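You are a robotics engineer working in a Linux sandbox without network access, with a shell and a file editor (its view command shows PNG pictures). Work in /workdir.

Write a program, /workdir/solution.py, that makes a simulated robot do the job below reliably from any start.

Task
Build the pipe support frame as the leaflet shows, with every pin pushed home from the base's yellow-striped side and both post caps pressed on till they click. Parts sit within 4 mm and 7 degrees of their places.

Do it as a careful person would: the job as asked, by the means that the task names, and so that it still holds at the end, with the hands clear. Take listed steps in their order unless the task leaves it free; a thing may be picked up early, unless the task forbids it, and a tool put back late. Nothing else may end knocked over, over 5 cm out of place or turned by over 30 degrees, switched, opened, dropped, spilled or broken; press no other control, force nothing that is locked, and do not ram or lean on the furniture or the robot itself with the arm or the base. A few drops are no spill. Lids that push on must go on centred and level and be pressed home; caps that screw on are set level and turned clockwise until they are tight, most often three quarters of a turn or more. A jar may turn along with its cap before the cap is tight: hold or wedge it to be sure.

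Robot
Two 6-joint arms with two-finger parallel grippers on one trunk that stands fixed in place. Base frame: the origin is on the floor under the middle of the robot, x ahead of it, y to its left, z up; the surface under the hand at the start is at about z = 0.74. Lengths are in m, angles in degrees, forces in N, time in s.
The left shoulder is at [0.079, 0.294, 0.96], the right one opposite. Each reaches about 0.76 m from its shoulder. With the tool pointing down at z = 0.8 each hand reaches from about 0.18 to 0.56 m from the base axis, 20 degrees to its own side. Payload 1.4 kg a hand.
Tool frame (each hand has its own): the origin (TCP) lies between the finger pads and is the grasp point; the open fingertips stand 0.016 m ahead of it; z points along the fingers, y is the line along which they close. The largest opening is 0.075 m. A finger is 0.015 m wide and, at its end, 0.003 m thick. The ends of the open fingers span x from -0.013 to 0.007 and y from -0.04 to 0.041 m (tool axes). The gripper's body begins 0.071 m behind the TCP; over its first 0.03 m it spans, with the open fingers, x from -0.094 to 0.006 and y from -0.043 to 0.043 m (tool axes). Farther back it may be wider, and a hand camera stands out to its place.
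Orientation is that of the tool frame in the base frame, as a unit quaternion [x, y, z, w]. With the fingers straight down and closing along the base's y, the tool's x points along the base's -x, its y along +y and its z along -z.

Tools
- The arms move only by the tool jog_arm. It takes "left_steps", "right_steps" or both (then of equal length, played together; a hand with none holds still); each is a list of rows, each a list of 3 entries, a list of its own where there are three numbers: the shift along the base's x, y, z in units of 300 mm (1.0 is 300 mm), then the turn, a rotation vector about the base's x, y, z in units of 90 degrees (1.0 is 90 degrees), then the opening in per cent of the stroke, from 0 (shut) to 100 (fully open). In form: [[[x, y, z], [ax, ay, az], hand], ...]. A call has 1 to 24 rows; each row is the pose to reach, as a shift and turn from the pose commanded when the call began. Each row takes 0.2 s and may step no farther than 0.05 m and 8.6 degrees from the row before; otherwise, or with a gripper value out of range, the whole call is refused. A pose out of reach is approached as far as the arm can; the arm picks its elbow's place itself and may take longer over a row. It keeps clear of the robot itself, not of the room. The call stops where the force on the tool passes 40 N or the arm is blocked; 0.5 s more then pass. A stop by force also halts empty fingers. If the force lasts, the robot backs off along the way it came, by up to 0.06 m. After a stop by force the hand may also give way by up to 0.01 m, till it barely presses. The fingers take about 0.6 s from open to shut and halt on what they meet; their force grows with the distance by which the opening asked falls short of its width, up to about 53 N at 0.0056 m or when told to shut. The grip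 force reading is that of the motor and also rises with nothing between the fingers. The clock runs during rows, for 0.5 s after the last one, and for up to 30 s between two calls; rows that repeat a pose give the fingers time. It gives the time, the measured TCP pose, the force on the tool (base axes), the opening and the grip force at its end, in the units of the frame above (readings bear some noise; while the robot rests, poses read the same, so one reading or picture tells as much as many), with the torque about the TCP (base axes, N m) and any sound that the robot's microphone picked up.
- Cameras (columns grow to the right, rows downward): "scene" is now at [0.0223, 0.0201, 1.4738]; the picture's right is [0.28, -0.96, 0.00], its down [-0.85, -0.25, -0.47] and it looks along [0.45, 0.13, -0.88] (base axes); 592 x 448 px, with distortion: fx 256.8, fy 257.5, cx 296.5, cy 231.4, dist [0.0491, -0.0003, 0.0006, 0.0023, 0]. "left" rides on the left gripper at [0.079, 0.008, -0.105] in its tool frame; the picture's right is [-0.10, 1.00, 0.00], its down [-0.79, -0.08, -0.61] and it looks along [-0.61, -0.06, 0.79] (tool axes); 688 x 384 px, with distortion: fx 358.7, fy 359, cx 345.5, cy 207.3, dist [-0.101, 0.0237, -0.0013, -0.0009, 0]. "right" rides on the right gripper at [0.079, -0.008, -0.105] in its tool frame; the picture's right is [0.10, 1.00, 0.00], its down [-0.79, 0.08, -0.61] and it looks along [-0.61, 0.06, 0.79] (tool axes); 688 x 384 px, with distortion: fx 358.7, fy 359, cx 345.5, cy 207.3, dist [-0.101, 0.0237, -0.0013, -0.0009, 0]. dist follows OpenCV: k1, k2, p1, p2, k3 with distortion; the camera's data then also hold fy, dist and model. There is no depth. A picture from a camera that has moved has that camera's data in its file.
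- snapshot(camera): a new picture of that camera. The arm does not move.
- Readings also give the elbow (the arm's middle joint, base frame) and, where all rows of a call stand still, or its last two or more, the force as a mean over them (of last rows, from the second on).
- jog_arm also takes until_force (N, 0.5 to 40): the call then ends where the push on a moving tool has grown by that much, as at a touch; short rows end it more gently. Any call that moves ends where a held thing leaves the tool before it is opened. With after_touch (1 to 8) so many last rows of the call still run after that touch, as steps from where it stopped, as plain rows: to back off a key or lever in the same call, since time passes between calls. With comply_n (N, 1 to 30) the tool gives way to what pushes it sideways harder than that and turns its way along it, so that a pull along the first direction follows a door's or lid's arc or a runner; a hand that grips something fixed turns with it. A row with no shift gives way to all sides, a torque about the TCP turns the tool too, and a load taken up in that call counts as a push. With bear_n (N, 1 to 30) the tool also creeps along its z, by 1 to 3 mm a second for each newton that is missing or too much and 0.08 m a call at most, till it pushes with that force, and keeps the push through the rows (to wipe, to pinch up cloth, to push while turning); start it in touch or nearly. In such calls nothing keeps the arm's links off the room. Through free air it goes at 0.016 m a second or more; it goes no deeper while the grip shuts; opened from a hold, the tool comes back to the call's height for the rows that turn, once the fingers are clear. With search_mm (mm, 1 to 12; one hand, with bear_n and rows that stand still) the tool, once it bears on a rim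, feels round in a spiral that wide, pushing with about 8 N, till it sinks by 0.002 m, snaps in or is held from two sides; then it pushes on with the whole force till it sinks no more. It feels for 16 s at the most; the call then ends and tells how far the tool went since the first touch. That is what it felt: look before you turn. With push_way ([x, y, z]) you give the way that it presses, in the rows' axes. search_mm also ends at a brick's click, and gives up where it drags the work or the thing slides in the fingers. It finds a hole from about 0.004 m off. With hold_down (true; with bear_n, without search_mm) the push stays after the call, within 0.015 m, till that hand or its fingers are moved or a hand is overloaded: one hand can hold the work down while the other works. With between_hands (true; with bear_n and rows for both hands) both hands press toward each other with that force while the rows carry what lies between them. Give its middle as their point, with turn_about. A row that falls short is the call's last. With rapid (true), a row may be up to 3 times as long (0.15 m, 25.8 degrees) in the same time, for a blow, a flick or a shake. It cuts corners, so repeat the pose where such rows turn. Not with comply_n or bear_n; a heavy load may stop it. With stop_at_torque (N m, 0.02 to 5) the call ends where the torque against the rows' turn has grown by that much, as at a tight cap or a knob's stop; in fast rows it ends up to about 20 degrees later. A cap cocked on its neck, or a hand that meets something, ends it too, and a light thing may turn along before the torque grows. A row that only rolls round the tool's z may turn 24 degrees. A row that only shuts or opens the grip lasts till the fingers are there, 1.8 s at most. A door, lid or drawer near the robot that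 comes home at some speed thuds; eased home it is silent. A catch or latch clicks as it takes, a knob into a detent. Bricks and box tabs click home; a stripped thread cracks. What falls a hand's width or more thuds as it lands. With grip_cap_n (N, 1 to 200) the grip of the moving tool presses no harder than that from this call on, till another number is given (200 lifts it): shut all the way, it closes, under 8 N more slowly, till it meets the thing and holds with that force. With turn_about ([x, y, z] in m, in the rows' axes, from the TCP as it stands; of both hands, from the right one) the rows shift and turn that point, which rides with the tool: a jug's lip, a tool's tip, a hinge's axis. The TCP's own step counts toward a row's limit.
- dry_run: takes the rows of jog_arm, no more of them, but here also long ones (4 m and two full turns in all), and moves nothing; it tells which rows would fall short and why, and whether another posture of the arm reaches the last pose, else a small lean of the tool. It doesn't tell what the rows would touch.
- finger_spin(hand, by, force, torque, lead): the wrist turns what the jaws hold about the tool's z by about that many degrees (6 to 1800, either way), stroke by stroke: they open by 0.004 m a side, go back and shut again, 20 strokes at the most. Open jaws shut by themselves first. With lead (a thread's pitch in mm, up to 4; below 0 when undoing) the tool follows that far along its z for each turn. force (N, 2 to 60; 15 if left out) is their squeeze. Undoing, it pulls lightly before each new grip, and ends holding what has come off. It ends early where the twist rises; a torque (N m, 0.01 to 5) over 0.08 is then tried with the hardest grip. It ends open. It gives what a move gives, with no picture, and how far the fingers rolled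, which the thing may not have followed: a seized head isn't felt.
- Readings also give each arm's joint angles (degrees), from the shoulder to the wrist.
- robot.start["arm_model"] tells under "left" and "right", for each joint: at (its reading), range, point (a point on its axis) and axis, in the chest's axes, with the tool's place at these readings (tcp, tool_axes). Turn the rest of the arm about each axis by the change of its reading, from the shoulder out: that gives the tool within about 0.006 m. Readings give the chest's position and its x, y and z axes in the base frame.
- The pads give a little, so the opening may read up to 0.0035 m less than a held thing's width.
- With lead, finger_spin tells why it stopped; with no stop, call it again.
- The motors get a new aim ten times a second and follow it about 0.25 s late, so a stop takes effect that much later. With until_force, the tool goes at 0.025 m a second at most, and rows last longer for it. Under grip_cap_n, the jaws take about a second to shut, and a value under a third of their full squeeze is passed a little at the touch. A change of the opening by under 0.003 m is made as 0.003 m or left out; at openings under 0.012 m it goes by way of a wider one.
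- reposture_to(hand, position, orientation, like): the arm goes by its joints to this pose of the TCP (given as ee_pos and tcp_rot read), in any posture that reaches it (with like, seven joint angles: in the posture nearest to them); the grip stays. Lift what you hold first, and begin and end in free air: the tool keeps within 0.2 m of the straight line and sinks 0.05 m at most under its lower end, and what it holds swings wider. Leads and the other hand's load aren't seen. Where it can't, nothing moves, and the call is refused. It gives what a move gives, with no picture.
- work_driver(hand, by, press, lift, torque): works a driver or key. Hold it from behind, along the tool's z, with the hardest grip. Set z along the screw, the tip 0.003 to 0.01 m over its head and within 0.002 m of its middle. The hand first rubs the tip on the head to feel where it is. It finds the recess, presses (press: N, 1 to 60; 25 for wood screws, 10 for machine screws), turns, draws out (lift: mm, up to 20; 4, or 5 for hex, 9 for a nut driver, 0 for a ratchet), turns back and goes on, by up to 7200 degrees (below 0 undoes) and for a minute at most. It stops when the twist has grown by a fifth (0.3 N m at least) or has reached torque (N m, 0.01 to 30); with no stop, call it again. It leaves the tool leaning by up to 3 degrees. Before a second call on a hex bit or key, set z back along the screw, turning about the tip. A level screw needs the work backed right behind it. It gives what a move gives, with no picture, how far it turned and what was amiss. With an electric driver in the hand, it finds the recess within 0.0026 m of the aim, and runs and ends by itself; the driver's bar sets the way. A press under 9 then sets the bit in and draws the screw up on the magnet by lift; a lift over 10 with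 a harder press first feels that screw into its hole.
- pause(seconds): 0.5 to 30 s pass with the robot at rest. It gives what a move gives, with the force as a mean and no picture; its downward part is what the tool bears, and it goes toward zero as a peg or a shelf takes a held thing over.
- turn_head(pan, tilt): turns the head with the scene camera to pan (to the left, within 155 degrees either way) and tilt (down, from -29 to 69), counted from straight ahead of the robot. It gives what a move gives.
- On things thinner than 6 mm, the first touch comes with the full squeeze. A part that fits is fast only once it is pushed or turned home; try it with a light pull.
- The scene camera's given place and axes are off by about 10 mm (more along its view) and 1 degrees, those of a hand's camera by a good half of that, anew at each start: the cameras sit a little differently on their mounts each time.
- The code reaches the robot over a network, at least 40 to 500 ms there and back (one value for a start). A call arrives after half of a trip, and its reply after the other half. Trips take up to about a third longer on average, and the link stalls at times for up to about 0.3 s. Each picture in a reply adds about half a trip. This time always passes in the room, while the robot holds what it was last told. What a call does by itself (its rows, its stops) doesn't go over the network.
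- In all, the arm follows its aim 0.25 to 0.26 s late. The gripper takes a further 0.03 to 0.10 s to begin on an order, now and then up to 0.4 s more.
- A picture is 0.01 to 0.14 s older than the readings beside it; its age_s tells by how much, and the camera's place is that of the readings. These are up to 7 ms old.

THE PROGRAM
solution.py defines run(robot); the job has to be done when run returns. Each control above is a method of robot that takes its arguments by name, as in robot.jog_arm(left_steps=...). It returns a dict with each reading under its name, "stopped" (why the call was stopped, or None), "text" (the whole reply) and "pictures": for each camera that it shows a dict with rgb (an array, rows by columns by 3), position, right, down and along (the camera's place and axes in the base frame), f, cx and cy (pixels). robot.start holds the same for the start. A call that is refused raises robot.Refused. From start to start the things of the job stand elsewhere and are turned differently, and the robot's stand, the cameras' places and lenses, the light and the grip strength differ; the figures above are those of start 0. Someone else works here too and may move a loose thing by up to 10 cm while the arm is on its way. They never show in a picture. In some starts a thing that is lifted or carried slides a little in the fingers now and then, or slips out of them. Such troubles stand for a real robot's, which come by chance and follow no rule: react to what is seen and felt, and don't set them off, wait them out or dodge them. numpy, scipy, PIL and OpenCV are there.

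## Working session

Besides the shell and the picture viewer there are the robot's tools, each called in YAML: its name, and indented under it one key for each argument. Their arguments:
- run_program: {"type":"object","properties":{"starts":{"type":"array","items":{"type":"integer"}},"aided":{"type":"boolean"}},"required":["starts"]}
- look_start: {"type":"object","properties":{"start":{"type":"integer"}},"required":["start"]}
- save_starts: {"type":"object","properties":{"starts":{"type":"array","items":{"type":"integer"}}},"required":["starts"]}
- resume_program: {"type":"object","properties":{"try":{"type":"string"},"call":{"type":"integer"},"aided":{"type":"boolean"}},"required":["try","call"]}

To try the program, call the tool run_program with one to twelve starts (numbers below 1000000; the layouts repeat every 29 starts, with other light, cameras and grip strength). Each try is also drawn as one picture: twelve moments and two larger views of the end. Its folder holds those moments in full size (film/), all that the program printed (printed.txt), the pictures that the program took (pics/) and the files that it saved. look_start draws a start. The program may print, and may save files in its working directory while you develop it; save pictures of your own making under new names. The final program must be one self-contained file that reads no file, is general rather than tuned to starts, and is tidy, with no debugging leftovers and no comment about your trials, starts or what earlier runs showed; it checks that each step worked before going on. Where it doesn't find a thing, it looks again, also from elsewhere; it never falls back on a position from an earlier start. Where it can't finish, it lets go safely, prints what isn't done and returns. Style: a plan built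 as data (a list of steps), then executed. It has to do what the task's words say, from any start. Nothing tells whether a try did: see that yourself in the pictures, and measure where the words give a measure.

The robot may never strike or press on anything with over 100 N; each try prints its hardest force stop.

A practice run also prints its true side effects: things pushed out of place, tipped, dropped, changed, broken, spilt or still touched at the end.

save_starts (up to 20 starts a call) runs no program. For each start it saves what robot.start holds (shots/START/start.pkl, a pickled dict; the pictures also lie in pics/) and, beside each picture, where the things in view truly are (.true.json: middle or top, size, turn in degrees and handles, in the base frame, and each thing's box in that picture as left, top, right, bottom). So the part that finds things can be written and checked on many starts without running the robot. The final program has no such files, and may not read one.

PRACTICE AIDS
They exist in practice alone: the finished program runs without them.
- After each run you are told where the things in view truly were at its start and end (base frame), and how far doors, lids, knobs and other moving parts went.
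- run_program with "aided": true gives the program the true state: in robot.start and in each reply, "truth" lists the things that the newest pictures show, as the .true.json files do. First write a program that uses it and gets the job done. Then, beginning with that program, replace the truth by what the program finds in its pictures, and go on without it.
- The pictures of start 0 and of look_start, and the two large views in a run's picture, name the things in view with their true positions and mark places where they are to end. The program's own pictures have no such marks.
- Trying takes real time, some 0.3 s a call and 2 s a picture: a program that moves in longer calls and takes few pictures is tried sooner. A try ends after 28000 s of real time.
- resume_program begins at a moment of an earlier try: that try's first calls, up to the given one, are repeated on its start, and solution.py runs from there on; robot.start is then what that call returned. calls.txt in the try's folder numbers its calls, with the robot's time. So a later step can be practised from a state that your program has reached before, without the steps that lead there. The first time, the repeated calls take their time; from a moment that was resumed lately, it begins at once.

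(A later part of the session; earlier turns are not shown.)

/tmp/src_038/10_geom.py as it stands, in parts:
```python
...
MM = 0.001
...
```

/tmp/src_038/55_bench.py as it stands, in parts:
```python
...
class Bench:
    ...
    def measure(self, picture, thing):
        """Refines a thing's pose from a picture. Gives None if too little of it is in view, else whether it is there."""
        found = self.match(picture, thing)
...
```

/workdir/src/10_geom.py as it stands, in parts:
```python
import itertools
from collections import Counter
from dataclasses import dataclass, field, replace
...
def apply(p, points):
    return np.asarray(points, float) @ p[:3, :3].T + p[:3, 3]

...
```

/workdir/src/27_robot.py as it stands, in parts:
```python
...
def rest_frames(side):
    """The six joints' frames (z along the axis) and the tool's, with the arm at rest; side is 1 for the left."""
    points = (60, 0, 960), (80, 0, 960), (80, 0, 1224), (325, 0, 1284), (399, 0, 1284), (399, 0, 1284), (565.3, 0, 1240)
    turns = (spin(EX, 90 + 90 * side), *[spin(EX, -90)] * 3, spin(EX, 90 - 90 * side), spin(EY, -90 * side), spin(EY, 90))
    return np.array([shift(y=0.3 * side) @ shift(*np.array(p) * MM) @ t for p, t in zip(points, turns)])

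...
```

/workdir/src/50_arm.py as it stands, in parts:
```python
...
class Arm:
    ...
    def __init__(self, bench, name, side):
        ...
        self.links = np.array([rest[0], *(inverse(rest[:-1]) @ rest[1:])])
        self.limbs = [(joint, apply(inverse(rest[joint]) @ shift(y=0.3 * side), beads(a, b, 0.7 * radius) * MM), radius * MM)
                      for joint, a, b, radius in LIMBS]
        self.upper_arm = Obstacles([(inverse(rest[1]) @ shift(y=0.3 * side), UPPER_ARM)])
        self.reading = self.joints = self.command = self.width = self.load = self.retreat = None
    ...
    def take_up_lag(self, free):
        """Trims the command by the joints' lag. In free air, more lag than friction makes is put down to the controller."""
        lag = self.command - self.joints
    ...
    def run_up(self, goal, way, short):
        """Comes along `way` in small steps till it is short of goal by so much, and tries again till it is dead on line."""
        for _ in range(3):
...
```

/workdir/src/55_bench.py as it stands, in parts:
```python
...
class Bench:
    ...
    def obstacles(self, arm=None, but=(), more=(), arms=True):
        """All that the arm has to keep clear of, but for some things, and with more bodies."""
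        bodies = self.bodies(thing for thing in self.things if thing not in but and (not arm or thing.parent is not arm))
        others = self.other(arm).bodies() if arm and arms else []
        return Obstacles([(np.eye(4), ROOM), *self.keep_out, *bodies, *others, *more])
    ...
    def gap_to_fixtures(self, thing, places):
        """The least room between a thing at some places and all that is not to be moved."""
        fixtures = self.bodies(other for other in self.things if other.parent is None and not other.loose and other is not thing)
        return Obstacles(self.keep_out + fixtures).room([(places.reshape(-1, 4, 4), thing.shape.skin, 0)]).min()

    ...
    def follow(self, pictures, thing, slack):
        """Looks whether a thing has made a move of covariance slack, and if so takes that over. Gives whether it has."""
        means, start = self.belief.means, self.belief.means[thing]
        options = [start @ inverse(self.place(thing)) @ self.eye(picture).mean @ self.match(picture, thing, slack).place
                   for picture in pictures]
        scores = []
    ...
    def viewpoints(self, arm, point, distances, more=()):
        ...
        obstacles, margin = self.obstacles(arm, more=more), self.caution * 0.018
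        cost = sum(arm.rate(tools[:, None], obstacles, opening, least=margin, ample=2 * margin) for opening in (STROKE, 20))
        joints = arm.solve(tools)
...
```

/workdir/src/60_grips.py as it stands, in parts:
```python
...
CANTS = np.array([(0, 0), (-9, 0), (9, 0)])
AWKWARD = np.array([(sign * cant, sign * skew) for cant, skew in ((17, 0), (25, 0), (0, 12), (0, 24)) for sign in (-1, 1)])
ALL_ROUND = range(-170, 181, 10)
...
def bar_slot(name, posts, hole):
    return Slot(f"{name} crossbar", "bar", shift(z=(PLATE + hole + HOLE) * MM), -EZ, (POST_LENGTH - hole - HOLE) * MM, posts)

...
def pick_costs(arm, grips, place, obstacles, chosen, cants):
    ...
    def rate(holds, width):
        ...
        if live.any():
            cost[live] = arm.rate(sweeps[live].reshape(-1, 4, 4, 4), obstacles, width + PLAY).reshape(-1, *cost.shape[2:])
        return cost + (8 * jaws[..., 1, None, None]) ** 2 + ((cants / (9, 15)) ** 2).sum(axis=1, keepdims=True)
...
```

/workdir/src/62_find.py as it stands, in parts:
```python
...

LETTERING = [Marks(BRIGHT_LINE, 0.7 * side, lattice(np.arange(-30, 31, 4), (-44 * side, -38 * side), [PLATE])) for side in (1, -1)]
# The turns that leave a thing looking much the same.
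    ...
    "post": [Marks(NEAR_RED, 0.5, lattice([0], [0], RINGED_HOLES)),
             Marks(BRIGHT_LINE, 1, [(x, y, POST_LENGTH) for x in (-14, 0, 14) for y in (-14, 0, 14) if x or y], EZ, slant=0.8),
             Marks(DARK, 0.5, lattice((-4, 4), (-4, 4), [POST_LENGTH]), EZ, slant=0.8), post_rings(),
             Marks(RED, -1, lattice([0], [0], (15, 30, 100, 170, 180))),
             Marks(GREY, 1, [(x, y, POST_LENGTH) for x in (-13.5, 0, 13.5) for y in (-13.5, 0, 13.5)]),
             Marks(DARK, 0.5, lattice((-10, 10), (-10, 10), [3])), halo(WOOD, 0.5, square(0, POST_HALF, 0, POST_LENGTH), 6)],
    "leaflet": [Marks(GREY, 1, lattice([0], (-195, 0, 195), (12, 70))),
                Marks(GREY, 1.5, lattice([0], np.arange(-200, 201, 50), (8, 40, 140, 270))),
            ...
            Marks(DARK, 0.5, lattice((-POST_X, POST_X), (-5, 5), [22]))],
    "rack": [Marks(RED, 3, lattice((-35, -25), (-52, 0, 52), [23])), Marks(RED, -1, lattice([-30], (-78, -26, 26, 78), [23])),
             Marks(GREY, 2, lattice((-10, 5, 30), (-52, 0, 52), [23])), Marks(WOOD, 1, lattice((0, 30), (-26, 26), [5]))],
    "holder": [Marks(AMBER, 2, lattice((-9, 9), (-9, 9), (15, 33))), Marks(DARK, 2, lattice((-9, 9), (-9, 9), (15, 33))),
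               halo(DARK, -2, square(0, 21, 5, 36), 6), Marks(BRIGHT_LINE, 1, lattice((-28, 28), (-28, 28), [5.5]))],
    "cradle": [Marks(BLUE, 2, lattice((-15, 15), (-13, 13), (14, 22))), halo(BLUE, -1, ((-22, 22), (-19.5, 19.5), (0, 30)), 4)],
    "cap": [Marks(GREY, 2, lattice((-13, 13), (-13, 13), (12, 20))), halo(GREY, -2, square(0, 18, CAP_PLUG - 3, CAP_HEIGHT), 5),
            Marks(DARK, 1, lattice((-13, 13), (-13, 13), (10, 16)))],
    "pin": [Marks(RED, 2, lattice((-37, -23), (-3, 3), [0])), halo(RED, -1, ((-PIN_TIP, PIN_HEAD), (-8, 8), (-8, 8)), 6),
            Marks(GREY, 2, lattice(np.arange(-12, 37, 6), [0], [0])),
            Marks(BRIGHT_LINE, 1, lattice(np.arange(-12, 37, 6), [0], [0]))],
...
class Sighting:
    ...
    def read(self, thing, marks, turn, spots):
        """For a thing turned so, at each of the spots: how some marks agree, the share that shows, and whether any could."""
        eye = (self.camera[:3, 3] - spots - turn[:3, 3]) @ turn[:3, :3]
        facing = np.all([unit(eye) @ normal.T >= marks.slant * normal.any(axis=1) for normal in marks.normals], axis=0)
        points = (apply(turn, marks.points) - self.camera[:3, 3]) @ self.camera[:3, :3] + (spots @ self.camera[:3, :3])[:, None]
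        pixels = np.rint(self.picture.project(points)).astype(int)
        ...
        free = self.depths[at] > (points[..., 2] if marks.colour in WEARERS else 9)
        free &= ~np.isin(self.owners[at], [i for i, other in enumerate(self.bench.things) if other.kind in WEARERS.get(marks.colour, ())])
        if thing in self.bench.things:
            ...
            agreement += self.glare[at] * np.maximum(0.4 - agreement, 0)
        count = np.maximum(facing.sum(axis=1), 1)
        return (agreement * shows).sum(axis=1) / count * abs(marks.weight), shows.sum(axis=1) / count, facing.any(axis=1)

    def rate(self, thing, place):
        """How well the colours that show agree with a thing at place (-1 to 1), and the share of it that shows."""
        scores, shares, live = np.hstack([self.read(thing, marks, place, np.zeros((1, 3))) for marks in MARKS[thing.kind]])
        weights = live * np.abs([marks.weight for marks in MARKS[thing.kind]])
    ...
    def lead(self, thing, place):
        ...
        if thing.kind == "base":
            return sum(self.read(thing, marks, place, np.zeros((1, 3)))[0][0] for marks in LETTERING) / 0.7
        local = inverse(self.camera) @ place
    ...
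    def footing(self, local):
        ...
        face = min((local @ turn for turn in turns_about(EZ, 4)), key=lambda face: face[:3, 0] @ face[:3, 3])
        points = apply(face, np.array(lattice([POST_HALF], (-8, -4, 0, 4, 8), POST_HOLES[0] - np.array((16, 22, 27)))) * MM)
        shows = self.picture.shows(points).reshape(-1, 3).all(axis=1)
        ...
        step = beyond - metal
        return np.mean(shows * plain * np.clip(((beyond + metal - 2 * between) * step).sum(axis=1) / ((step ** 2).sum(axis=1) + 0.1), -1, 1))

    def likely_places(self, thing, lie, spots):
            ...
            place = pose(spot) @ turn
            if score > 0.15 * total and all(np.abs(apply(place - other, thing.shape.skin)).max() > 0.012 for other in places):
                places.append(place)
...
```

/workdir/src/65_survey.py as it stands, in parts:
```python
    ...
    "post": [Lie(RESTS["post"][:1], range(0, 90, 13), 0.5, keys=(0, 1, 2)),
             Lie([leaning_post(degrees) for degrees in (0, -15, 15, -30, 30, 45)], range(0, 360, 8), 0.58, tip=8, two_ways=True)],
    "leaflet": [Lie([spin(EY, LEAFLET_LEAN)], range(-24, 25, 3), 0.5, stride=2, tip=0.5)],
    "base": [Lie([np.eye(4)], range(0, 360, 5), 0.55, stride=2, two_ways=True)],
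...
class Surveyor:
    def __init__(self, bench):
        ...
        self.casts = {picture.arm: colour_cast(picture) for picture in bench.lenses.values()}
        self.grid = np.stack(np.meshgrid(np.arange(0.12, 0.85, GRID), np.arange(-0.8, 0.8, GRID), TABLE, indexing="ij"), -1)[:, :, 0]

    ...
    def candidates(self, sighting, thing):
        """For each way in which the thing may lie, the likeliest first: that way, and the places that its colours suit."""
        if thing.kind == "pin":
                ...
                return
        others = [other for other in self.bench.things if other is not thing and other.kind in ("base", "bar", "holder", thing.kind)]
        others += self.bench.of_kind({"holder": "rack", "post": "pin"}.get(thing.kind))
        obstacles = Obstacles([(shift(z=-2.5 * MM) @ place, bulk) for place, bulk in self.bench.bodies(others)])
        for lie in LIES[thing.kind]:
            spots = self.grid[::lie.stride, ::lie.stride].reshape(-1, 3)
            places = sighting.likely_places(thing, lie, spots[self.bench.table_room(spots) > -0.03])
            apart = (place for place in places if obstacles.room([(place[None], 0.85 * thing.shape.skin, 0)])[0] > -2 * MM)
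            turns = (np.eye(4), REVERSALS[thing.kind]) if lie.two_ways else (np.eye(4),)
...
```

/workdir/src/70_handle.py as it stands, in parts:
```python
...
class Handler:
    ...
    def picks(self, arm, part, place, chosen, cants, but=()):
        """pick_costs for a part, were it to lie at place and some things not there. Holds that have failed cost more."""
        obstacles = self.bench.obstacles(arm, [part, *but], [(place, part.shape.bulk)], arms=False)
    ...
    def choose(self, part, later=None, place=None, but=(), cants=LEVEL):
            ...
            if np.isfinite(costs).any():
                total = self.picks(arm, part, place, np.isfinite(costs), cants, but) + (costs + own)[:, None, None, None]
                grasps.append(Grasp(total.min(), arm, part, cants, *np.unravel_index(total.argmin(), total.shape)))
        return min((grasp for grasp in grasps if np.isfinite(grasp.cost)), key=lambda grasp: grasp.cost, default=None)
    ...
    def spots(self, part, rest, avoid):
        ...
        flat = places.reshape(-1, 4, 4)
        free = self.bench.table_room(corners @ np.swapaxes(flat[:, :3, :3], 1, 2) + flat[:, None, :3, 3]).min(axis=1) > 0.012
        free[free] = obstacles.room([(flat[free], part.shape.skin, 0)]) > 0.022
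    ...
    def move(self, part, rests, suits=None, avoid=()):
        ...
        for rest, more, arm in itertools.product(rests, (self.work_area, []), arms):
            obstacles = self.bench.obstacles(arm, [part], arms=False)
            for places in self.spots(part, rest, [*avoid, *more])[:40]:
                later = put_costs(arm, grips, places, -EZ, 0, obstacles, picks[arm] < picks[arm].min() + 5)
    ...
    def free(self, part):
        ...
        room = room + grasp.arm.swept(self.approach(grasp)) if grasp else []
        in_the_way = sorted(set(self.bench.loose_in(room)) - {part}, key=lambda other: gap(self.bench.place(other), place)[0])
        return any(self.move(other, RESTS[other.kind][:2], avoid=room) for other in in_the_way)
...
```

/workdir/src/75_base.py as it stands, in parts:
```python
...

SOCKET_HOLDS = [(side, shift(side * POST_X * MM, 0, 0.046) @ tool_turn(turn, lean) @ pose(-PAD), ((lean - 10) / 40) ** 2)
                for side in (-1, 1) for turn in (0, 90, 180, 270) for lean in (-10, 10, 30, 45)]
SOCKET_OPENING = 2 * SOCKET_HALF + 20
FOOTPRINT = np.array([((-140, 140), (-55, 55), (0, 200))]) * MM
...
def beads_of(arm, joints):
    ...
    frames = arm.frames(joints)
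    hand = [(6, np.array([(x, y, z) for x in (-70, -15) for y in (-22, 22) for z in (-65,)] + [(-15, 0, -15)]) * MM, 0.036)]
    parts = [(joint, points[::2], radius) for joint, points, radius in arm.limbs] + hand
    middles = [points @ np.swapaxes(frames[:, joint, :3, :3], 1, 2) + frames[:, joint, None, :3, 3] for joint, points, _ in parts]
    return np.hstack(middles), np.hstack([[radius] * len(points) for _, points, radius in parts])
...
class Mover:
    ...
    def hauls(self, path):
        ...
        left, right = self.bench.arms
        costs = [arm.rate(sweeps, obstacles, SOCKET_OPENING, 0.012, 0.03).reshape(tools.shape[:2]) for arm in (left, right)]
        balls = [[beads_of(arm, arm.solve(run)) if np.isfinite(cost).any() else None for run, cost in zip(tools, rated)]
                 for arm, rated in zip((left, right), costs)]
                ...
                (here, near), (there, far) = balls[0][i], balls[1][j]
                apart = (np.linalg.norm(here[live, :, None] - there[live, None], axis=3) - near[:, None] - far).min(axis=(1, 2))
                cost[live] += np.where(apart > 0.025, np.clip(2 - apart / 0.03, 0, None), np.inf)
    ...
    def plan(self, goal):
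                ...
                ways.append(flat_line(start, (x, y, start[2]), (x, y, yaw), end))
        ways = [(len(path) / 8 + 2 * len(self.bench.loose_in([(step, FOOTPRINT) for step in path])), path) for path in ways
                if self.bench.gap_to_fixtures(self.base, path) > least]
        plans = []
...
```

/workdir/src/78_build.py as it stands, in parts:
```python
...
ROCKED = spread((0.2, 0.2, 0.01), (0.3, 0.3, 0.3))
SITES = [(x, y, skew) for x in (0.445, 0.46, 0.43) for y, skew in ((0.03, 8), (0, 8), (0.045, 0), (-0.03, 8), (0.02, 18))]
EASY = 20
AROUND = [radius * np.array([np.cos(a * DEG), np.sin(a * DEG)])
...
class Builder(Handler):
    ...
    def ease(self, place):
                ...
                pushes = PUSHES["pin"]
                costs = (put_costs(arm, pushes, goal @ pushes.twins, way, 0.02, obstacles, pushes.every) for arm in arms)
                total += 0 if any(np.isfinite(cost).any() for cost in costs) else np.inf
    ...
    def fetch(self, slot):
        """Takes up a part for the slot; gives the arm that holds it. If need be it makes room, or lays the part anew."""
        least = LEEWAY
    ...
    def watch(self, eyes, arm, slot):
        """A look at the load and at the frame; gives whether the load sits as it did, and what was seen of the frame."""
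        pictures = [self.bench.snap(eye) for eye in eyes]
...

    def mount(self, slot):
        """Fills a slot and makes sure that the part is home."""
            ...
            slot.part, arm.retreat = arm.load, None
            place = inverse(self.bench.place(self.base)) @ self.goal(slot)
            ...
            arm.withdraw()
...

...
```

```bash
cd /workdir && cat src/20_shape.py; sed -n 1,95p src/30_fit.py
```

```text
# ---------------------------------------------------------------- shapes

ANY, DARKER, REDDER, BLUER, YELLOWER = range(5)
CUES = np.array([[0, 0, 0], [-.58, -.58, -.58], [1.2, -1.2, 0], [-1.0, 0, 1.0], [.6, .6, -1.2]])


class Solid:
    """A convex body that hides what lies behind it."""

    def __init__(self, corners):
        self.corners = np.asarray(corners, float)
        self.planes = np.unique(ConvexHull(self.corners).equations.round(7), axis=0)

    def entry(self, eye, points, margin):
        """The share of their way at which sight lines from eye to the points enter the body grown by margin, or inf."""
        normals, offsets = self.planes[:, :3], self.planes[:, 3] - margin
        start = normals @ eye + offsets
        slope = (points - eye) @ normals.T
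        slope[np.abs(slope) < 1e-12] = 1e-12
        t = -start / slope
        enter = np.where(slope < 0, t, 0).max(axis=1)
        leave = np.where(slope > 0, t, 1).min(axis=1)
        return np.where(enter < np.minimum(leave, 1), enter, np.inf)

    def hides(self, eye, points, margin):
        return np.isfinite(self.entry(eye, points, margin))


def box(x, y, z):
    """Solid between the given pairs of limits, in mm."""
    return Solid(np.array(list(itertools.product(x, y, z))) * MM)


def beads(a, b, pitch):
    """Points from a to b, both included, no farther apart than pitch."""
    return np.linspace(a, b, 1 + int(np.ceil(np.linalg.norm(np.subtract(b, a)) / pitch)))


def box_edges(limits, pitch):
    corners = np.array(list(itertools.product(*limits)), float)
    pairs = [(a, b) for a, b in itertools.combinations(corners, 2) if np.count_nonzero(a - b) == 1]
    return np.unique(np.vstack([beads(a, b, pitch) for a, b in pairs]), axis=0)


class Shape:
    """A thing's bulk (boxes to keep clear of), its solids, and points along its edges. The builders take mm.

    Every edge point has a tangent, the normals of the two faces that meet there, a rounding
    radius, a colour cue that holds towards the inside, and a name for the edge it lies on.
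    """

    SHARP, DECAL, BARREL = range(3)

    def __init__(self, pitch, *bulk):
        self.pitch = pitch
        self.bulk = np.array(bulk, float).reshape(-1, 3, 2) * MM
        self.skin = np.vstack([np.zeros((0, 3))] + [box_edges(limits, 14 * MM) for limits in self.bulk])
        self.solids = []
        self.rows = np.zeros((0, 16))
        self.edge_count = 0

    def _add(self, points, tangents, first, second, radius, cue, kind):
        n = len(points)
        columns = [np.asarray(points) * MM] + [np.broadcast_to(v, (n, 3)) for v in (tangents, first, second)]
        extra = np.broadcast_to([radius * MM, cue, kind, self.edge_count], (n, 4))
        self.rows = np.vstack([self.rows, np.hstack(columns + [extra])])
        self.edge_count += 1

    def line(self, a, b, first, second, radius=0.0, cue=ANY, kind=SHARP):
        a, b = np.array(a, float), np.array(b, float)
        n = max(2, int(round(np.linalg.norm(b - a) / self.pitch)))
        t = (np.arange(n) + 1.0) / (n + 1)
        self._add(a + t[:, None] * (b - a), unit(b - a), unit(first), unit(second), radius, cue, kind)

    def circle(self, centre, axis, radius, cue=ANY, kind=DECAL, slopes=(0, 90)):
        """A painted circle or a hole's rim (DECAL), or the edge between two cones (SHARP) of these slopes."""
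        u = unit(np.cross(axis, EZ if abs(axis[2]) < 0.9 else EX))
        n = max(12, int(2 * np.pi * radius / self.pitch * 1.5))
        angles = (np.arange(n)[:, None] + 0.5) * 2 * np.pi / n
        out = np.cos(angles) * u + np.sin(angles) * np.cross(axis, u)
        faces = [np.cos(slope * DEG) * axis + np.sin(slope * DEG) * out for slope in slopes]
        self._add(np.array(centre) + radius * out, np.cross(axis, out), *faces, 0, cue, kind)

    def barrel(self, a, b, radius, cue=ANY):
        """Both outlines of a cylinder."""
        for side in (-1, 1):
            self.line(a, b, side * EX, side * EX, radius, cue, self.BARREL)

    def frame(self, centre, half, z, up, outward=1, radius=0.0, cue=ANY, kind=SHARP):
        """A level rectangle where upright walls meet a face that looks up (1) or down (-1)."""
        centre, half = np.array([*centre, z], float), np.array([*np.broadcast_to(half, 2), 0])
        for way, along in ((EX, EY), (-EX, EY), (EY, EX), (-EY, EX)):
            middle = centre + way * half
            faces = (up * EZ, outward * way) if kind == self.SHARP else (outward * way, up * EZ)
            self.line(middle - along * half, middle + along * half, *faces, radius, cue, kind)

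    def uprights(self, centre, half, low, high, radius=0.0, cue=ANY):
        for sx, sy in itertools.product((-1, 1), repeat=2):
            x, y = np.array(centre) + np.array([sx, sy]) * half
            self.line((x, y, low), (x, y, high), sx * EX, sy * EY, radius, cue)

    def tube(self, centre, outer, inner, low, high):
        x, y = centre
        for s in (-1, 1):
            self.solids += [box((x + s * inner, x + s * outer), (y - outer, y + outer), (low, high)),
                            box((x - outer, x + outer), (y + s * inner, y + s * outer), (low, high))]

    def include(self, other, offset):
        self.solids += [Solid(solid.corners + offset) for solid in other.solids]
        self.rows = np.vstack([self.rows, other.rows + np.r_[offset, np.zeros(12), self.edge_count]])
        self.edge_count += other.edge_count

    def seen_from(self, eye):
        """The edge points that show from eye: places, tangents, outward ways, cues, trusts, edge names."""
        at, tangent, first, second = (self.rows[:, i:i + 3].copy() for i in (0, 3, 6, 9))
        radius, cue, kind, edge = self.rows[:, 12:].T
        sight = unit(eye - at)
        facing_first, facing_second = (sight * first).sum(1), (sight * second).sum(1)
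        sharp, decal, barrel = (kind == k for k in (self.SHARP, self.DECAL, self.BARREL))
        outline = sharp & (facing_first * facing_second < 0)
        crease = sharp & (np.minimum(facing_first, facing_second) > 0.12)
        across = unit(np.cross(tangent, sight))
        side = np.where(barrel, first[:, 0], (across * np.where(decal[:, None], second, first + second)).sum(1))
        out = across * np.sign(side)[:, None]
        axis = at - np.where(sharp, radius, 0)[:, None] * (first + second)
        at = axis + radius[:, None] * np.where(crease[:, None], unit(first + second), out)
        keep = (outline | crease | barrel | (decal & (facing_first > 0.3))) & (np.abs((tangent * sight).sum(1)) < 0.985)
        for solid in self.solids:
            keep[keep] = ~solid.hides(eye, at[keep], -0.35 * MM - 0.3 * radius[keep].max(initial=0) * ~barrel.any())
        trust = np.where(crease, np.where(radius > 0, 0.25, 0.7), 1.0)
        cue = np.where(crease, ANY, cue).astype(int)
        return at[keep], tangent[keep], out[keep], cue[keep], trust[keep], edge[keep].astype(int)


# ---------------------------------------------------------------- fitting shapes to pictures

class Picture:
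    """A camera's picture, with the lens model and the solids that stand in the way."""

    def __init__(self, data, arm=None):
        self.arm = arm
        self.rgb = np.ascontiguousarray(data["rgb"])
        self.smooth = cv2.GaussianBlur(self.rgb.astype(np.float32), (0, 0), 0.6)
        self.size = np.array(self.rgb.shape[1::-1])
        self.focal = np.array([data["f"], data.get("fy", data["f"])])
        self.centre = np.array([data["cx"], data["cy"]]) - 0.5
        self.dist = np.array(data.get("dist", np.zeros(5)), float)
        axes = np.column_stack([data["right"], data["down"], data["along"]])
        self.given = pose(data["position"], Rotation.from_matrix(axes).as_matrix())
        self.blockers = []

    def project(self, points):
        depth = np.maximum(points[..., 2], 1e-3)
        x, y = points[..., 0] / depth, points[..., 1] / depth
        k1, k2, p1, p2, k3 = self.dist
        r2 = np.minimum(x * x + y * y, 4.0)
        radial = 1 + r2 * (k1 + r2 * (k2 + r2 * k3))
        return np.stack([x * radial + 2 * p1 * x * y + p2 * (r2 + 2 * x * x),
                         y * radial + 2 * p2 * x * y + p1 * (r2 + 2 * y * y)], axis=-1) * self.focal + self.centre

    def rays(self, pixels):
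        matrix = np.array([[self.focal[0], 0, self.centre[0]], [0, self.focal[1], self.centre[1]], [0, 0, 1]])
        flat = cv2.undistortPoints(np.asarray(pixels, float).reshape(-1, 1, 2), matrix, self.dist)[:, 0]
        return np.column_stack([flat, np.ones(len(flat))])

    def shows(self, points, border=4):
        """Which points (camera axes) lie in the picture with nothing known in front of them."""
        pixels = self.project(points)
        keep = (points[:, 2] > 0.02) & (pixels > border).all(1) & (pixels < self.size - 1 - border).all(1)
        for place, solids, margin in self.blockers:
            back = inverse(place)
            local = apply(back, points)
            for solid in solids:
                keep[keep] = ~solid.hides(back[:3, 3], local[keep], margin)
        return keep

    def sample(self, pixels, image=None):
        image = self.smooth if image is None else image
        pixels = pixels.astype(np.float32)
        return cv2.remap(image, pixels[..., 0], pixels[..., 1], cv2.INTER_LINEAR, borderMode=cv2.BORDER_REPLICATE)


class Outline:
    """The edges of a shape as they would show in a picture with the shape at `place` (camera axes)."""

    def __init__(self, picture, shape, place):
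        at, tangent, out, cue, trust, edge = shape.seen_from(inverse(place)[:3, 3])
        keep = picture.shows(apply(place, at))
        self.share = keep.mean() if len(keep) else 0.0
        self.picture, self.place = picture, place
        self.at, self.cue, self.trust, self.edge = at[keep], cue[keep], trust[keep], edge[keep]
        self.pixels = self.pixels_at(place)
        along = unit(picture.project(apply(place, self.at + 1e-4 * tangent[keep])) - self.pixels)
        self.normal = along[:, ::-1] * [1, -1]
        outward = picture.project(apply(place, self.at + 1e-4 * out[keep])) - self.pixels
        self.normal *= np.where((outward * self.normal).sum(1) < 0, -1, 1)[:, None]
        self.flaw = 0.25 ** 2 + (0.15 * MM * picture.focal[0] / apply(place, self.at)[:, 2]) ** 2
        self.weight = self.trust / (0.5 ** 2 + self.flaw * np.bincount(self.edge)[self.edge] / 2)

    def pixels_at(self, place):
        return self.picture.project(apply(place, self.at))

    def offsets(self, place):
        """How far each point moves along its normal, in pixels, if the shape stands at place."""
        return ((self.pixels_at(place) - self.pixels) * self.normal).sum(1)

    def jacobian(self):
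        return np.column_stack([self.offsets(nudge(self.place, 1e-5 * e)) for e in np.eye(6)]) / 1e-5

    def profiles(self, reach):
        """Edge strength (about 1 for a plain edge) along each point's normal, every half pixel."""
        steps = np.arange(-reach - 0.5, reach + 1, 0.5)
        line = self.pixels[:, None] + steps[None, :, None] * self.normal[:, None]
        along = self.normal[:, None, ::-1] * [1, -1]
        before, middle, after = (self.picture.sample(line + k * along) for k in (-1.5, 0, 1.5))
        colour = (before + middle + after) / 3
        inward = colour[:, :-2] - colour[:, 2:]
        cued = np.maximum((inward * CUES[self.cue][:, None]).sum(2), 0)
        slope = np.where(self.cue[:, None] == ANY, np.linalg.norm(inward, axis=2), cued)
        askew = np.linalg.norm(after - before, axis=2)[:, 1:-1] / 3
        straight = slope ** 2 / (slope ** 2 + 2 * askew ** 2 + 1e-6)
        scale = 3.0 + 0.05 * colour[:, 1:-1].mean(2)
        return steps[1:-1], slope, slope * straight / scale

    def candidates(self, reach, count=4):
        """The strongest edges across each point: their offsets in pixels and their merits in 0..1."""
        steps, slope, strength = self.profiles(reach)
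        low, mid, high = slope[:, :-2], slope[:, 1:-1], slope[:, 2:]
```

```bash
cd /workdir && cat > /tmp/e.py <<'E'
import sys; sys.path.insert(0,'tools'); from ed import sub
def S(f,*pairs):
    for a,b in pairs: sub('src/'+f,a,b)
S('10_geom.py',('import itertools\n','''"""Builds the pipe support frame as its leaflet shows.

The parts are found by their colours and measured by fitting their edges in the pictures. One Kalman
filter holds their poses together with the flaws of the arms and cameras, so every look also refines
the arms' calibration. Grasps and paths are planned against what it holds. The job is the list of steps
that make_plan gives; each step checks its own result, and after a setback the hands let go, the bench
is looked over again, and the step is tried anew.
"""
import itertools
'''))
S('27_robot.py',('''    points = (60, 0, 960), (80, 0, 960), (80, 0, 1224), (325, 0, 1284), (399, 0, 1284), (399, 0, 1284), (565.3, 0, 1240)
    turns = (spin(EX, 90 + 90 * side), *[spin(EX, -90)] * 3, spin(EX, 90 - 90 * side), spin(EY, -90 * side), spin(EY, 90))
    return np.array([shift(y=0.3 * side) @ shift(*np.array(p) * MM) @ t for p, t in zip(points, turns)])''',
'''    points = (60, 960), (80, 960), (80, 1224), (325, 1284), (399, 1284), (399, 1284), (565.3, 1240)
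    turns = (EX, 90 + 90 * side), *[(EX, -90)] * 3, (EX, 90 - 90 * side), (EY, -90 * side), (EY, 90)
    return np.array([shift(x * MM, 0.3 * side, z * MM) @ spin(*turn) for (x, z), turn in zip(points, turns)])'''))
S('50_arm.py',('''        self.limbs = [(joint, apply(inverse(rest[joint]) @ shift(y=0.3 * side), beads(a, b, 0.7 * radius) * MM), radius * MM)
                      for joint, a, b, radius in LIMBS]
        self.upper_arm = Obstacles([(inverse(rest[1]) @ shift(y=0.3 * side), UPPER_ARM)])''',
'''        into = inverse(rest) @ shift(y=0.3 * side)
        self.limbs = [(joint, apply(into[joint], beads(a, b, 0.7 * radius) * MM), radius * MM)
                      for joint, a, b, radius in LIMBS]
        self.upper_arm = Obstacles([(into[1], UPPER_ARM)])'''),
('''"""Trims the command by the joints' lag. In free air, more lag than friction makes is put down to the controller."""''',
'''"""Trims the command by the joints' lag. In free air, lag beyond friction's is put down to the controller."""'''),
('''"""Comes along `way` in small steps till it is short of goal by so much, and tries again till it is dead on line."""''',
'''"""Comes along `way` in small steps till it is so much short of goal, and again till it is dead on line."""'''))
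S('55_bench.py',('''        bodies = self.bodies(thing for thing in self.things if thing not in but and (not arm or thing.parent is not arm))
''','''        bodies = self.bodies(thing for thing in self.things if thing not in but and not (arm and thing.parent is arm))
'''),
('''        fixtures = self.bodies(other for other in self.things if other.parent is None and not other.loose and other is not thing)
''','''        fixtures = self.bodies(other for other in self.things if not (other.parent or other.loose or other is thing))
'''),
('''"""Looks whether a thing has made a move of covariance slack, and if so takes that over. Gives whether it has."""''',
'''"""Looks whether a thing has made a move of covariance slack, and takes that over. Gives whether it has."""'''),
('''        options = [start @ inverse(self.place(thing)) @ self.eye(picture).mean @ self.match(picture, thing, slack).place
                   for picture in pictures]''','''        back = start @ inverse(self.place(thing))
        options = [back @ self.eye(picture).mean @ self.match(picture, thing, slack).place for picture in pictures]'''),
('''        cost = sum(arm.rate(tools[:, None], obstacles, opening, least=margin, ample=2 * margin) for opening in (STROKE, 20))''',
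'''        cost = sum(arm.rate(tools[:, None], obstacles, opening, margin, 2 * margin) for opening in (STROKE, 20))'''))
S('60_grips.py',('''AWKWARD = np.array([(sign * cant, sign * skew) for cant, skew in ((17, 0), (25, 0), (0, 12), (0, 24)) for sign in (-1, 1)])''',
'''AWKWARD = np.array([sign * np.array(off) for off in ((17, 0), (25, 0), (0, 12), (0, 24)) for sign in (-1, 1)])'''),
('''    return Slot(f"{name} crossbar", "bar", shift(z=(PLATE + hole + HOLE) * MM), -EZ, (POST_LENGTH - hole - HOLE) * MM, posts)''',
'''    place = shift(z=(PLATE + hole + HOLE) * MM)
    return Slot(f"{name} crossbar", "bar", place, -EZ, (POST_LENGTH - hole - HOLE) * MM, posts)'''),
('''            cost[live] = arm.rate(sweeps[live].reshape(-1, 4, 4, 4), obstacles, width + PLAY).reshape(-1, *cost.shape[2:])''',
'''            rated = arm.rate(sweeps[live].reshape(-1, 4, 4, 4), obstacles, width + PLAY)
            cost[live] = rated.reshape(-1, *cost.shape[2:])'''))
S('62_find.py',('''LETTERING = [Marks(BRIGHT_LINE, 0.7 * side, lattice(np.arange(-30, 31, 4), (-44 * side, -38 * side), [PLATE])) for side in (1, -1)]''',
'''def post_top(half):
    return lattice((-half, 0, half), (-half, 0, half), [POST_LENGTH])


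LETTERING = [Marks(BRIGHT_LINE, 0.7 * side, lattice(np.arange(-30, 31, 4), (-44 * side, -38 * side), [PLATE]))
             for side in (1, -1)]'''),
('''[(x, y, POST_LENGTH) for x in (-14, 0, 14) for y in (-14, 0, 14) if x or y]''','''[point for point in post_top(14) if any(point[:2])]'''),
('''[(x, y, POST_LENGTH) for x in (-13.5, 0, 13.5) for y in (-13.5, 0, 13.5)]''','post_top(13.5)'),
('''lattice((-10, 10), (-10, 10), [3])), halo(''','''lattice((-10, 10), (-10, 10), [3])),
             halo('''),
('''(-52, 0, 52), [23])), Marks(RED, -1''','''(-52, 0, 52), [23])),
             Marks(RED, -1'''),
('''(-52, 0, 52), [23])), Marks(WOOD''','''(-52, 0, 52), [23])),
             Marks(WOOD'''),
('''(15, 33))), Marks(DARK''','''(15, 33))),
               Marks(DARK'''),
('''(14, 22))), halo(''','''(14, 22))),
               halo('''),
('''(12, 20))), halo(''','''(12, 20))),
            halo('''),
('''(-3, 3), [0])), halo(''','''(-3, 3), [0])),
            halo('''),
('''"""For a thing turned so, at each of the spots: how some marks agree, the share that shows, and whether any could."""''',
'''"""For a thing turned so, at each spot: how some marks agree, the share that shows, and whether any could."""'''),
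('''        facing = np.all([unit(eye) @ normal.T >= marks.slant * normal.any(axis=1) for normal in marks.normals], axis=0)
        points = (apply(turn, marks.points) - self.camera[:3, 3]) @ self.camera[:3, :3] + (spots @ self.camera[:3, :3])[:, None]''',
'''        facing = np.all([unit(eye) @ normal.T >= marks.slant * normal.any(axis=1) for normal in marks.normals], axis=0)
        points = apply(inverse(self.camera) @ turn, marks.points) + (spots @ self.camera[:3, :3])[:, None]'''),
('''        free &= ~np.isin(self.owners[at], [i for i, other in enumerate(self.bench.things) if other.kind in WEARERS.get(marks.colour, ())])''',
'''        wearers = [i for i, other in enumerate(self.bench.things) if other.kind in WEARERS.get(marks.colour, ())]
        free &= ~np.isin(self.owners[at], wearers)'''),
('''        count = np.maximum(facing.sum(axis=1), 1)
        return (agreement * shows).sum(axis=1) / count * abs(marks.weight), shows.sum(axis=1) / count, facing.any(axis=1)''',
'''        shares = shows / np.maximum(facing.sum(axis=1, keepdims=True), 1)
        return (agreement * shares).sum(axis=1) * abs(marks.weight), shares.sum(axis=1), facing.any(axis=1)'''),
('''        scores, shares, live = np.hstack([self.read(thing, marks, place, np.zeros((1, 3))) for marks in MARKS[thing.kind]])''',
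'''        scores, shares, live = np.hstack([self.read(thing, marks, place, NOWHERE[None]) for marks in MARKS[thing.kind]])'''),
('''place, np.zeros((1, 3)))[0][0]''','''place, NOWHERE[None])[0][0]'''),
('''        points = apply(face, np.array(lattice([POST_HALF], (-8, -4, 0, 4, 8), POST_HOLES[0] - np.array((16, 22, 27)))) * MM)''',
'''        heights = POST_HOLES[0] - np.array((16, 22, 27))
        points = apply(face, np.array(lattice([POST_HALF], (-8, -4, 0, 4, 8), heights)) * MM)'''),
('''        return np.mean(shows * plain * np.clip(((beyond + metal - 2 * between) * step).sum(axis=1) / ((step ** 2).sum(axis=1) + 0.1), -1, 1))''',
'''        likeness = ((beyond + metal - 2 * between) * step).sum(axis=1) / ((step ** 2).sum(axis=1) + 0.1)
        return np.mean(shows * plain * np.clip(likeness, -1, 1))'''),
('''            if score > 0.15 * total and all(np.abs(apply(place - other, thing.shape.skin)).max() > 0.012 for other in places):''',
'''            unlike = (np.abs(apply(place - other, thing.shape.skin)).max() > 0.012 for other in places)
            if score > 0.15 * total and all(unlike):'''))
S('65_survey.py',('''range(0, 360, 8), 0.58, tip=8, two_ways=True)],''','''range(0, 360, 8), 0.58,
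                 tip=8, two_ways=True)],'''),
('''        self.grid = np.stack(np.meshgrid(np.arange(0.12, 0.85, GRID), np.arange(-0.8, 0.8, GRID), TABLE, indexing="ij"), -1)[:, :, 0]''',
'''        self.grid = np.array([[(x, y, TABLE) for y in np.arange(-0.8, 0.8, GRID)] for x in np.arange(0.12, 0.85, GRID)])'''),
('''"""For each way in which the thing may lie, the likeliest first: that way, and the places that its colours suit."""''',
'''"""For each way in which the thing may lie, the likeliest first: that way, and places that its colours suit."""'''),
('''        others = [other for other in self.bench.things if other is not thing and other.kind in ("base", "bar", "holder", thing.kind)]
        others += self.bench.of_kind({"holder": "rack", "post": "pin"}.get(thing.kind))''',
'''        kinds = "base", "bar", "holder", thing.kind, {"holder": "rack", "post": "pin"}.get(thing.kind)
        others = [other for other in self.bench.things if other is not thing and other.kind in kinds]'''),
('''            apart = (place for place in places if obstacles.room([(place[None], 0.85 * thing.shape.skin, 0)])[0] > -2 * MM)''',
'''            apart = (place for place in places if obstacles.room([(place[None], core, 0)])[0] > -2 * MM)'''),
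('''        for lie in LIES[thing.kind]:
''','''        core = 0.85 * thing.shape.skin
        for lie in LIES[thing.kind]:
'''))
S('70_handle.py',('''"""pick_costs for a part, were it to lie at place and some things not there. Holds that have failed cost more."""''',
'''"""pick_costs for a part, were it at place and some things not there. Holds that have failed cost more."""'''),
('''                total = self.picks(arm, part, place, np.isfinite(costs), cants, but) + (costs + own)[:, None, None, None]''',
'''                total = self.picks(arm, part, place, np.isfinite(costs), cants, but)
                total += (costs + own)[:, None, None, None]'''),
('''        free = self.bench.table_room(corners @ np.swapaxes(flat[:, :3, :3], 1, 2) + flat[:, None, :3, 3]).min(axis=1) > 0.012''',
'''        free = self.bench.table_room(apply(flat, corners)).min(axis=1) > 0.012'''),
('''        in_the_way = sorted(set(self.bench.loose_in(room)) - {part}, key=lambda other: gap(self.bench.place(other), place)[0])''',
'''        in_the_way = [other for other in self.bench.loose_in(room) if other is not part]
        in_the_way.sort(key=lambda other: gap(self.bench.place(other), place)[0])'''))
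S('10_geom.py',('''    return np.asarray(points, float) @ p[:3, :3].T + p[:3, 3]''','''    """Points given in the axes of a pose, or of each of some poses, in its parent's axes."""
    if p.ndim > 2:
        return points @ np.swapaxes(p[:, :3, :3], 1, 2) + p[:, None, :3, 3]
    return np.asarray(points, float) @ p[:3, :3].T + p[:3, 3]'''))
S('75_base.py',('''SOCKET_HOLDS = [(side, shift(side * POST_X * MM, 0, 0.046) @ tool_turn(turn, lean) @ pose(-PAD), ((lean - 10) / 40) ** 2)
''','''SOCKET_HOLDS = [(side, shift(side * POST_X * MM, 0, 0.046) @ tool_turn(turn, lean) @ pose(-PAD),
                 ((lean - 10) / 40) ** 2)
'''),
('''    hand = [(6, np.array([(x, y, z) for x in (-70, -15) for y in (-22, 22) for z in (-65,)] + [(-15, 0, -15)]) * MM, 0.036)]''',
'''    hand = [(6, np.array(lattice((-70, -15), (-22, 22), [-65]) + [(-15, 0, -15)]) * MM, 0.036)]'''),
('''[points @ np.swapaxes(frames[:, joint, :3, :3], 1, 2) + frames[:, joint, None, :3, 3] for joint''','''[apply(frames[:, joint], points) for joint'''),
('''        costs = [arm.rate(sweeps, obstacles, SOCKET_OPENING, 0.012, 0.03).reshape(tools.shape[:2]) for arm in (left, right)]''',
'''        costs = [arm.rate(sweeps, obstacles, SOCKET_OPENING, 0.012, 0.03).reshape(tools.shape[:2])
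                 for arm in (left, right)]'''),
('''                apart = (np.linalg.norm(here[live, :, None] - there[live, None], axis=3) - near[:, None] - far).min(axis=(1, 2))''',
'''                distances = np.linalg.norm(here[live, :, None] - there[live, None], axis=3)
                apart = (distances - near[:, None] - far).min(axis=(1, 2))'''),
('''        ways = [(len(path) / 8 + 2 * len(self.bench.loose_in([(step, FOOTPRINT) for step in path])), path) for path in ways
                if ''','''        ways = [(len(path) / 8 + 2 * len(self.bench.loose_in([(step, FOOTPRINT) for step in path])), path)
                for path in ways if '''))
S('78_build.py',('''for x in (0.445, 0.46, 0.43) for y, skew''','''for x in (0.445, 0.46, 0.43)
         for y, skew'''),
('''                costs = (put_costs(arm, pushes, goal @ pushes.twins, way, 0.02, obstacles, pushes.every) for arm in arms)''',
'''                goals = goal @ pushes.twins
                costs = (put_costs(arm, pushes, goals, way, 0.02, obstacles, pushes.every) for arm in arms)'''),
('''"""Takes up a part for the slot; gives the arm that holds it. If need be it makes room, or lays the part anew."""''',
'''"""Takes up a part for the slot, making room or laying it anew if need be; gives the arm that holds it."""'''),
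('''"""A look at the load and at the frame; gives whether the load sits as it did, and what was seen of the frame."""''',
'''"""Looks at the load and the frame; gives whether the load sits as it did, and what was seen of the frame."""'''),
('''                    return -off[:3] @ way / MM, np.linalg.norm(np.cross(off[:3], way)) / MM, np.linalg.norm(off[3:]) / DEG''',
'''                    aside = np.linalg.norm(np.cross(off[:3], way))
                    return -off[:3] @ way / MM, aside / MM, np.linalg.norm(off[3:]) / DEG'''),
('''            costs = put_costs(arm, pushes, homes, way, short + 5 * MM, self.bench.obstacles(arm, [part], arms=False), pushes.every)''',
'''            obstacles = self.bench.obstacles(arm, [part], arms=False)
            costs = put_costs(arm, pushes, homes, way, short + 5 * MM, obstacles, pushes.every)'''),
('''        self.bench.put(part, self.base, inverse(self.bench.place(self.base)) @ pose(-way * max(short, 0)) @ self.goal(slot),
                       FITTINGS[slot.kind].seated)
        self.belief.loosen(self.base, SHOVED)
''','''        self.seat(slot, short)
'''),
('''            place = inverse(self.bench.place(self.base)) @ self.goal(slot)
            self.bench.put(slot.part, self.base, pose(-slot.way * max(short, 0)) @ place, FITTINGS[slot.kind].seated)
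            self.belief.loosen(self.base, SHOVED)
''','''            self.seat(slot, short)
'''),
('''    def mount(self, slot):''','''    def seat(self, slot, short):
        """Takes the slot's part to sit so far short of home, and the base to have been jarred a little."""
        place = inverse(self.bench.place(self.base)) @ self.goal(slot)
        self.bench.put(slot.part, self.base, pose(-slot.way * max(short, 0)) @ place, FITTINGS[slot.kind].seated)
        self.belief.loosen(self.base, SHOVED)

    def mount(self, slot):'''))
import glob
for f in sorted(glob.glob('src/[0-9]*.py'))[1:]:
    s=open(f).read(); open(f,'w').write('\n\n'+s.strip('\n')+'\n')
E
tools/py /tmp/e.py; tools/py tools/lint.py; tools/build.sh; tools/py -c "
import solution as s, numpy as np, glob
old={}
for f in sorted(glob.glob('/tmp/src_038/[0-9]*.py')): exec(open(f).read(),old)
print(np.abs(s.rest_frames(1)-old['rest_frames'](1)).max(),np.abs(s.rest_frames(-1)-old['rest_frames'](-1)).max(),(s.AWKWARD==old['AWKWARD']).all())
print(all(np.allclose(a.points,b.points) for k in s.MARKS for a,b in zip(s.MARKS[k],old['MARKS'][k])), [np.allclose(s.GRIPS[k].holds,old['GRIPS'][k].holds) for k in ('pin','post')],[np.allclose(s.PUSHES[k].holds,old['PUSHES'][k].holds) for k in s.PUSHES])
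"; rm -rf __pycache__; tools/py /tmp/a.py | tail -5
```

```text
once []
55_bench.py 168 121
0.0 0.0 True
True [True, True] [True, True, True, True, True]
  no obst [(5, -130, 9.1), (5, -120, 7.5), (7, -120, 10.7), (9, 60, 10.7)]
take left 7 -130 6.729657110717157
down [[-0.71, -0.0, 0.71, 0.36], [0.71, -0.0, 0.71, 0.15], [0.0, 1.0, 0.0, 0.76]]
take left 1 90 3.259998371604594
1.7786383628845215
```

```bash
cd /workdir && sed -n 168p src/55_bench.py && tools/py - <<'E'
import sys; sys.path.insert(0,'tools'); from ed import sub
sub('src/55_bench.py','"""Refines a thing\'s pose from a picture. Gives None if too little of it is in view, else whether it is there."""','"""Refines a thing\'s pose from a picture. Gives None if too little of it shows, else whether it is there."""')
E
tools/py tools/lint.py; tools/dv
```

```text
        """Refines a thing's pose from a picture. Gives None if too little of it is in view, else whether it is there."""
once []
```

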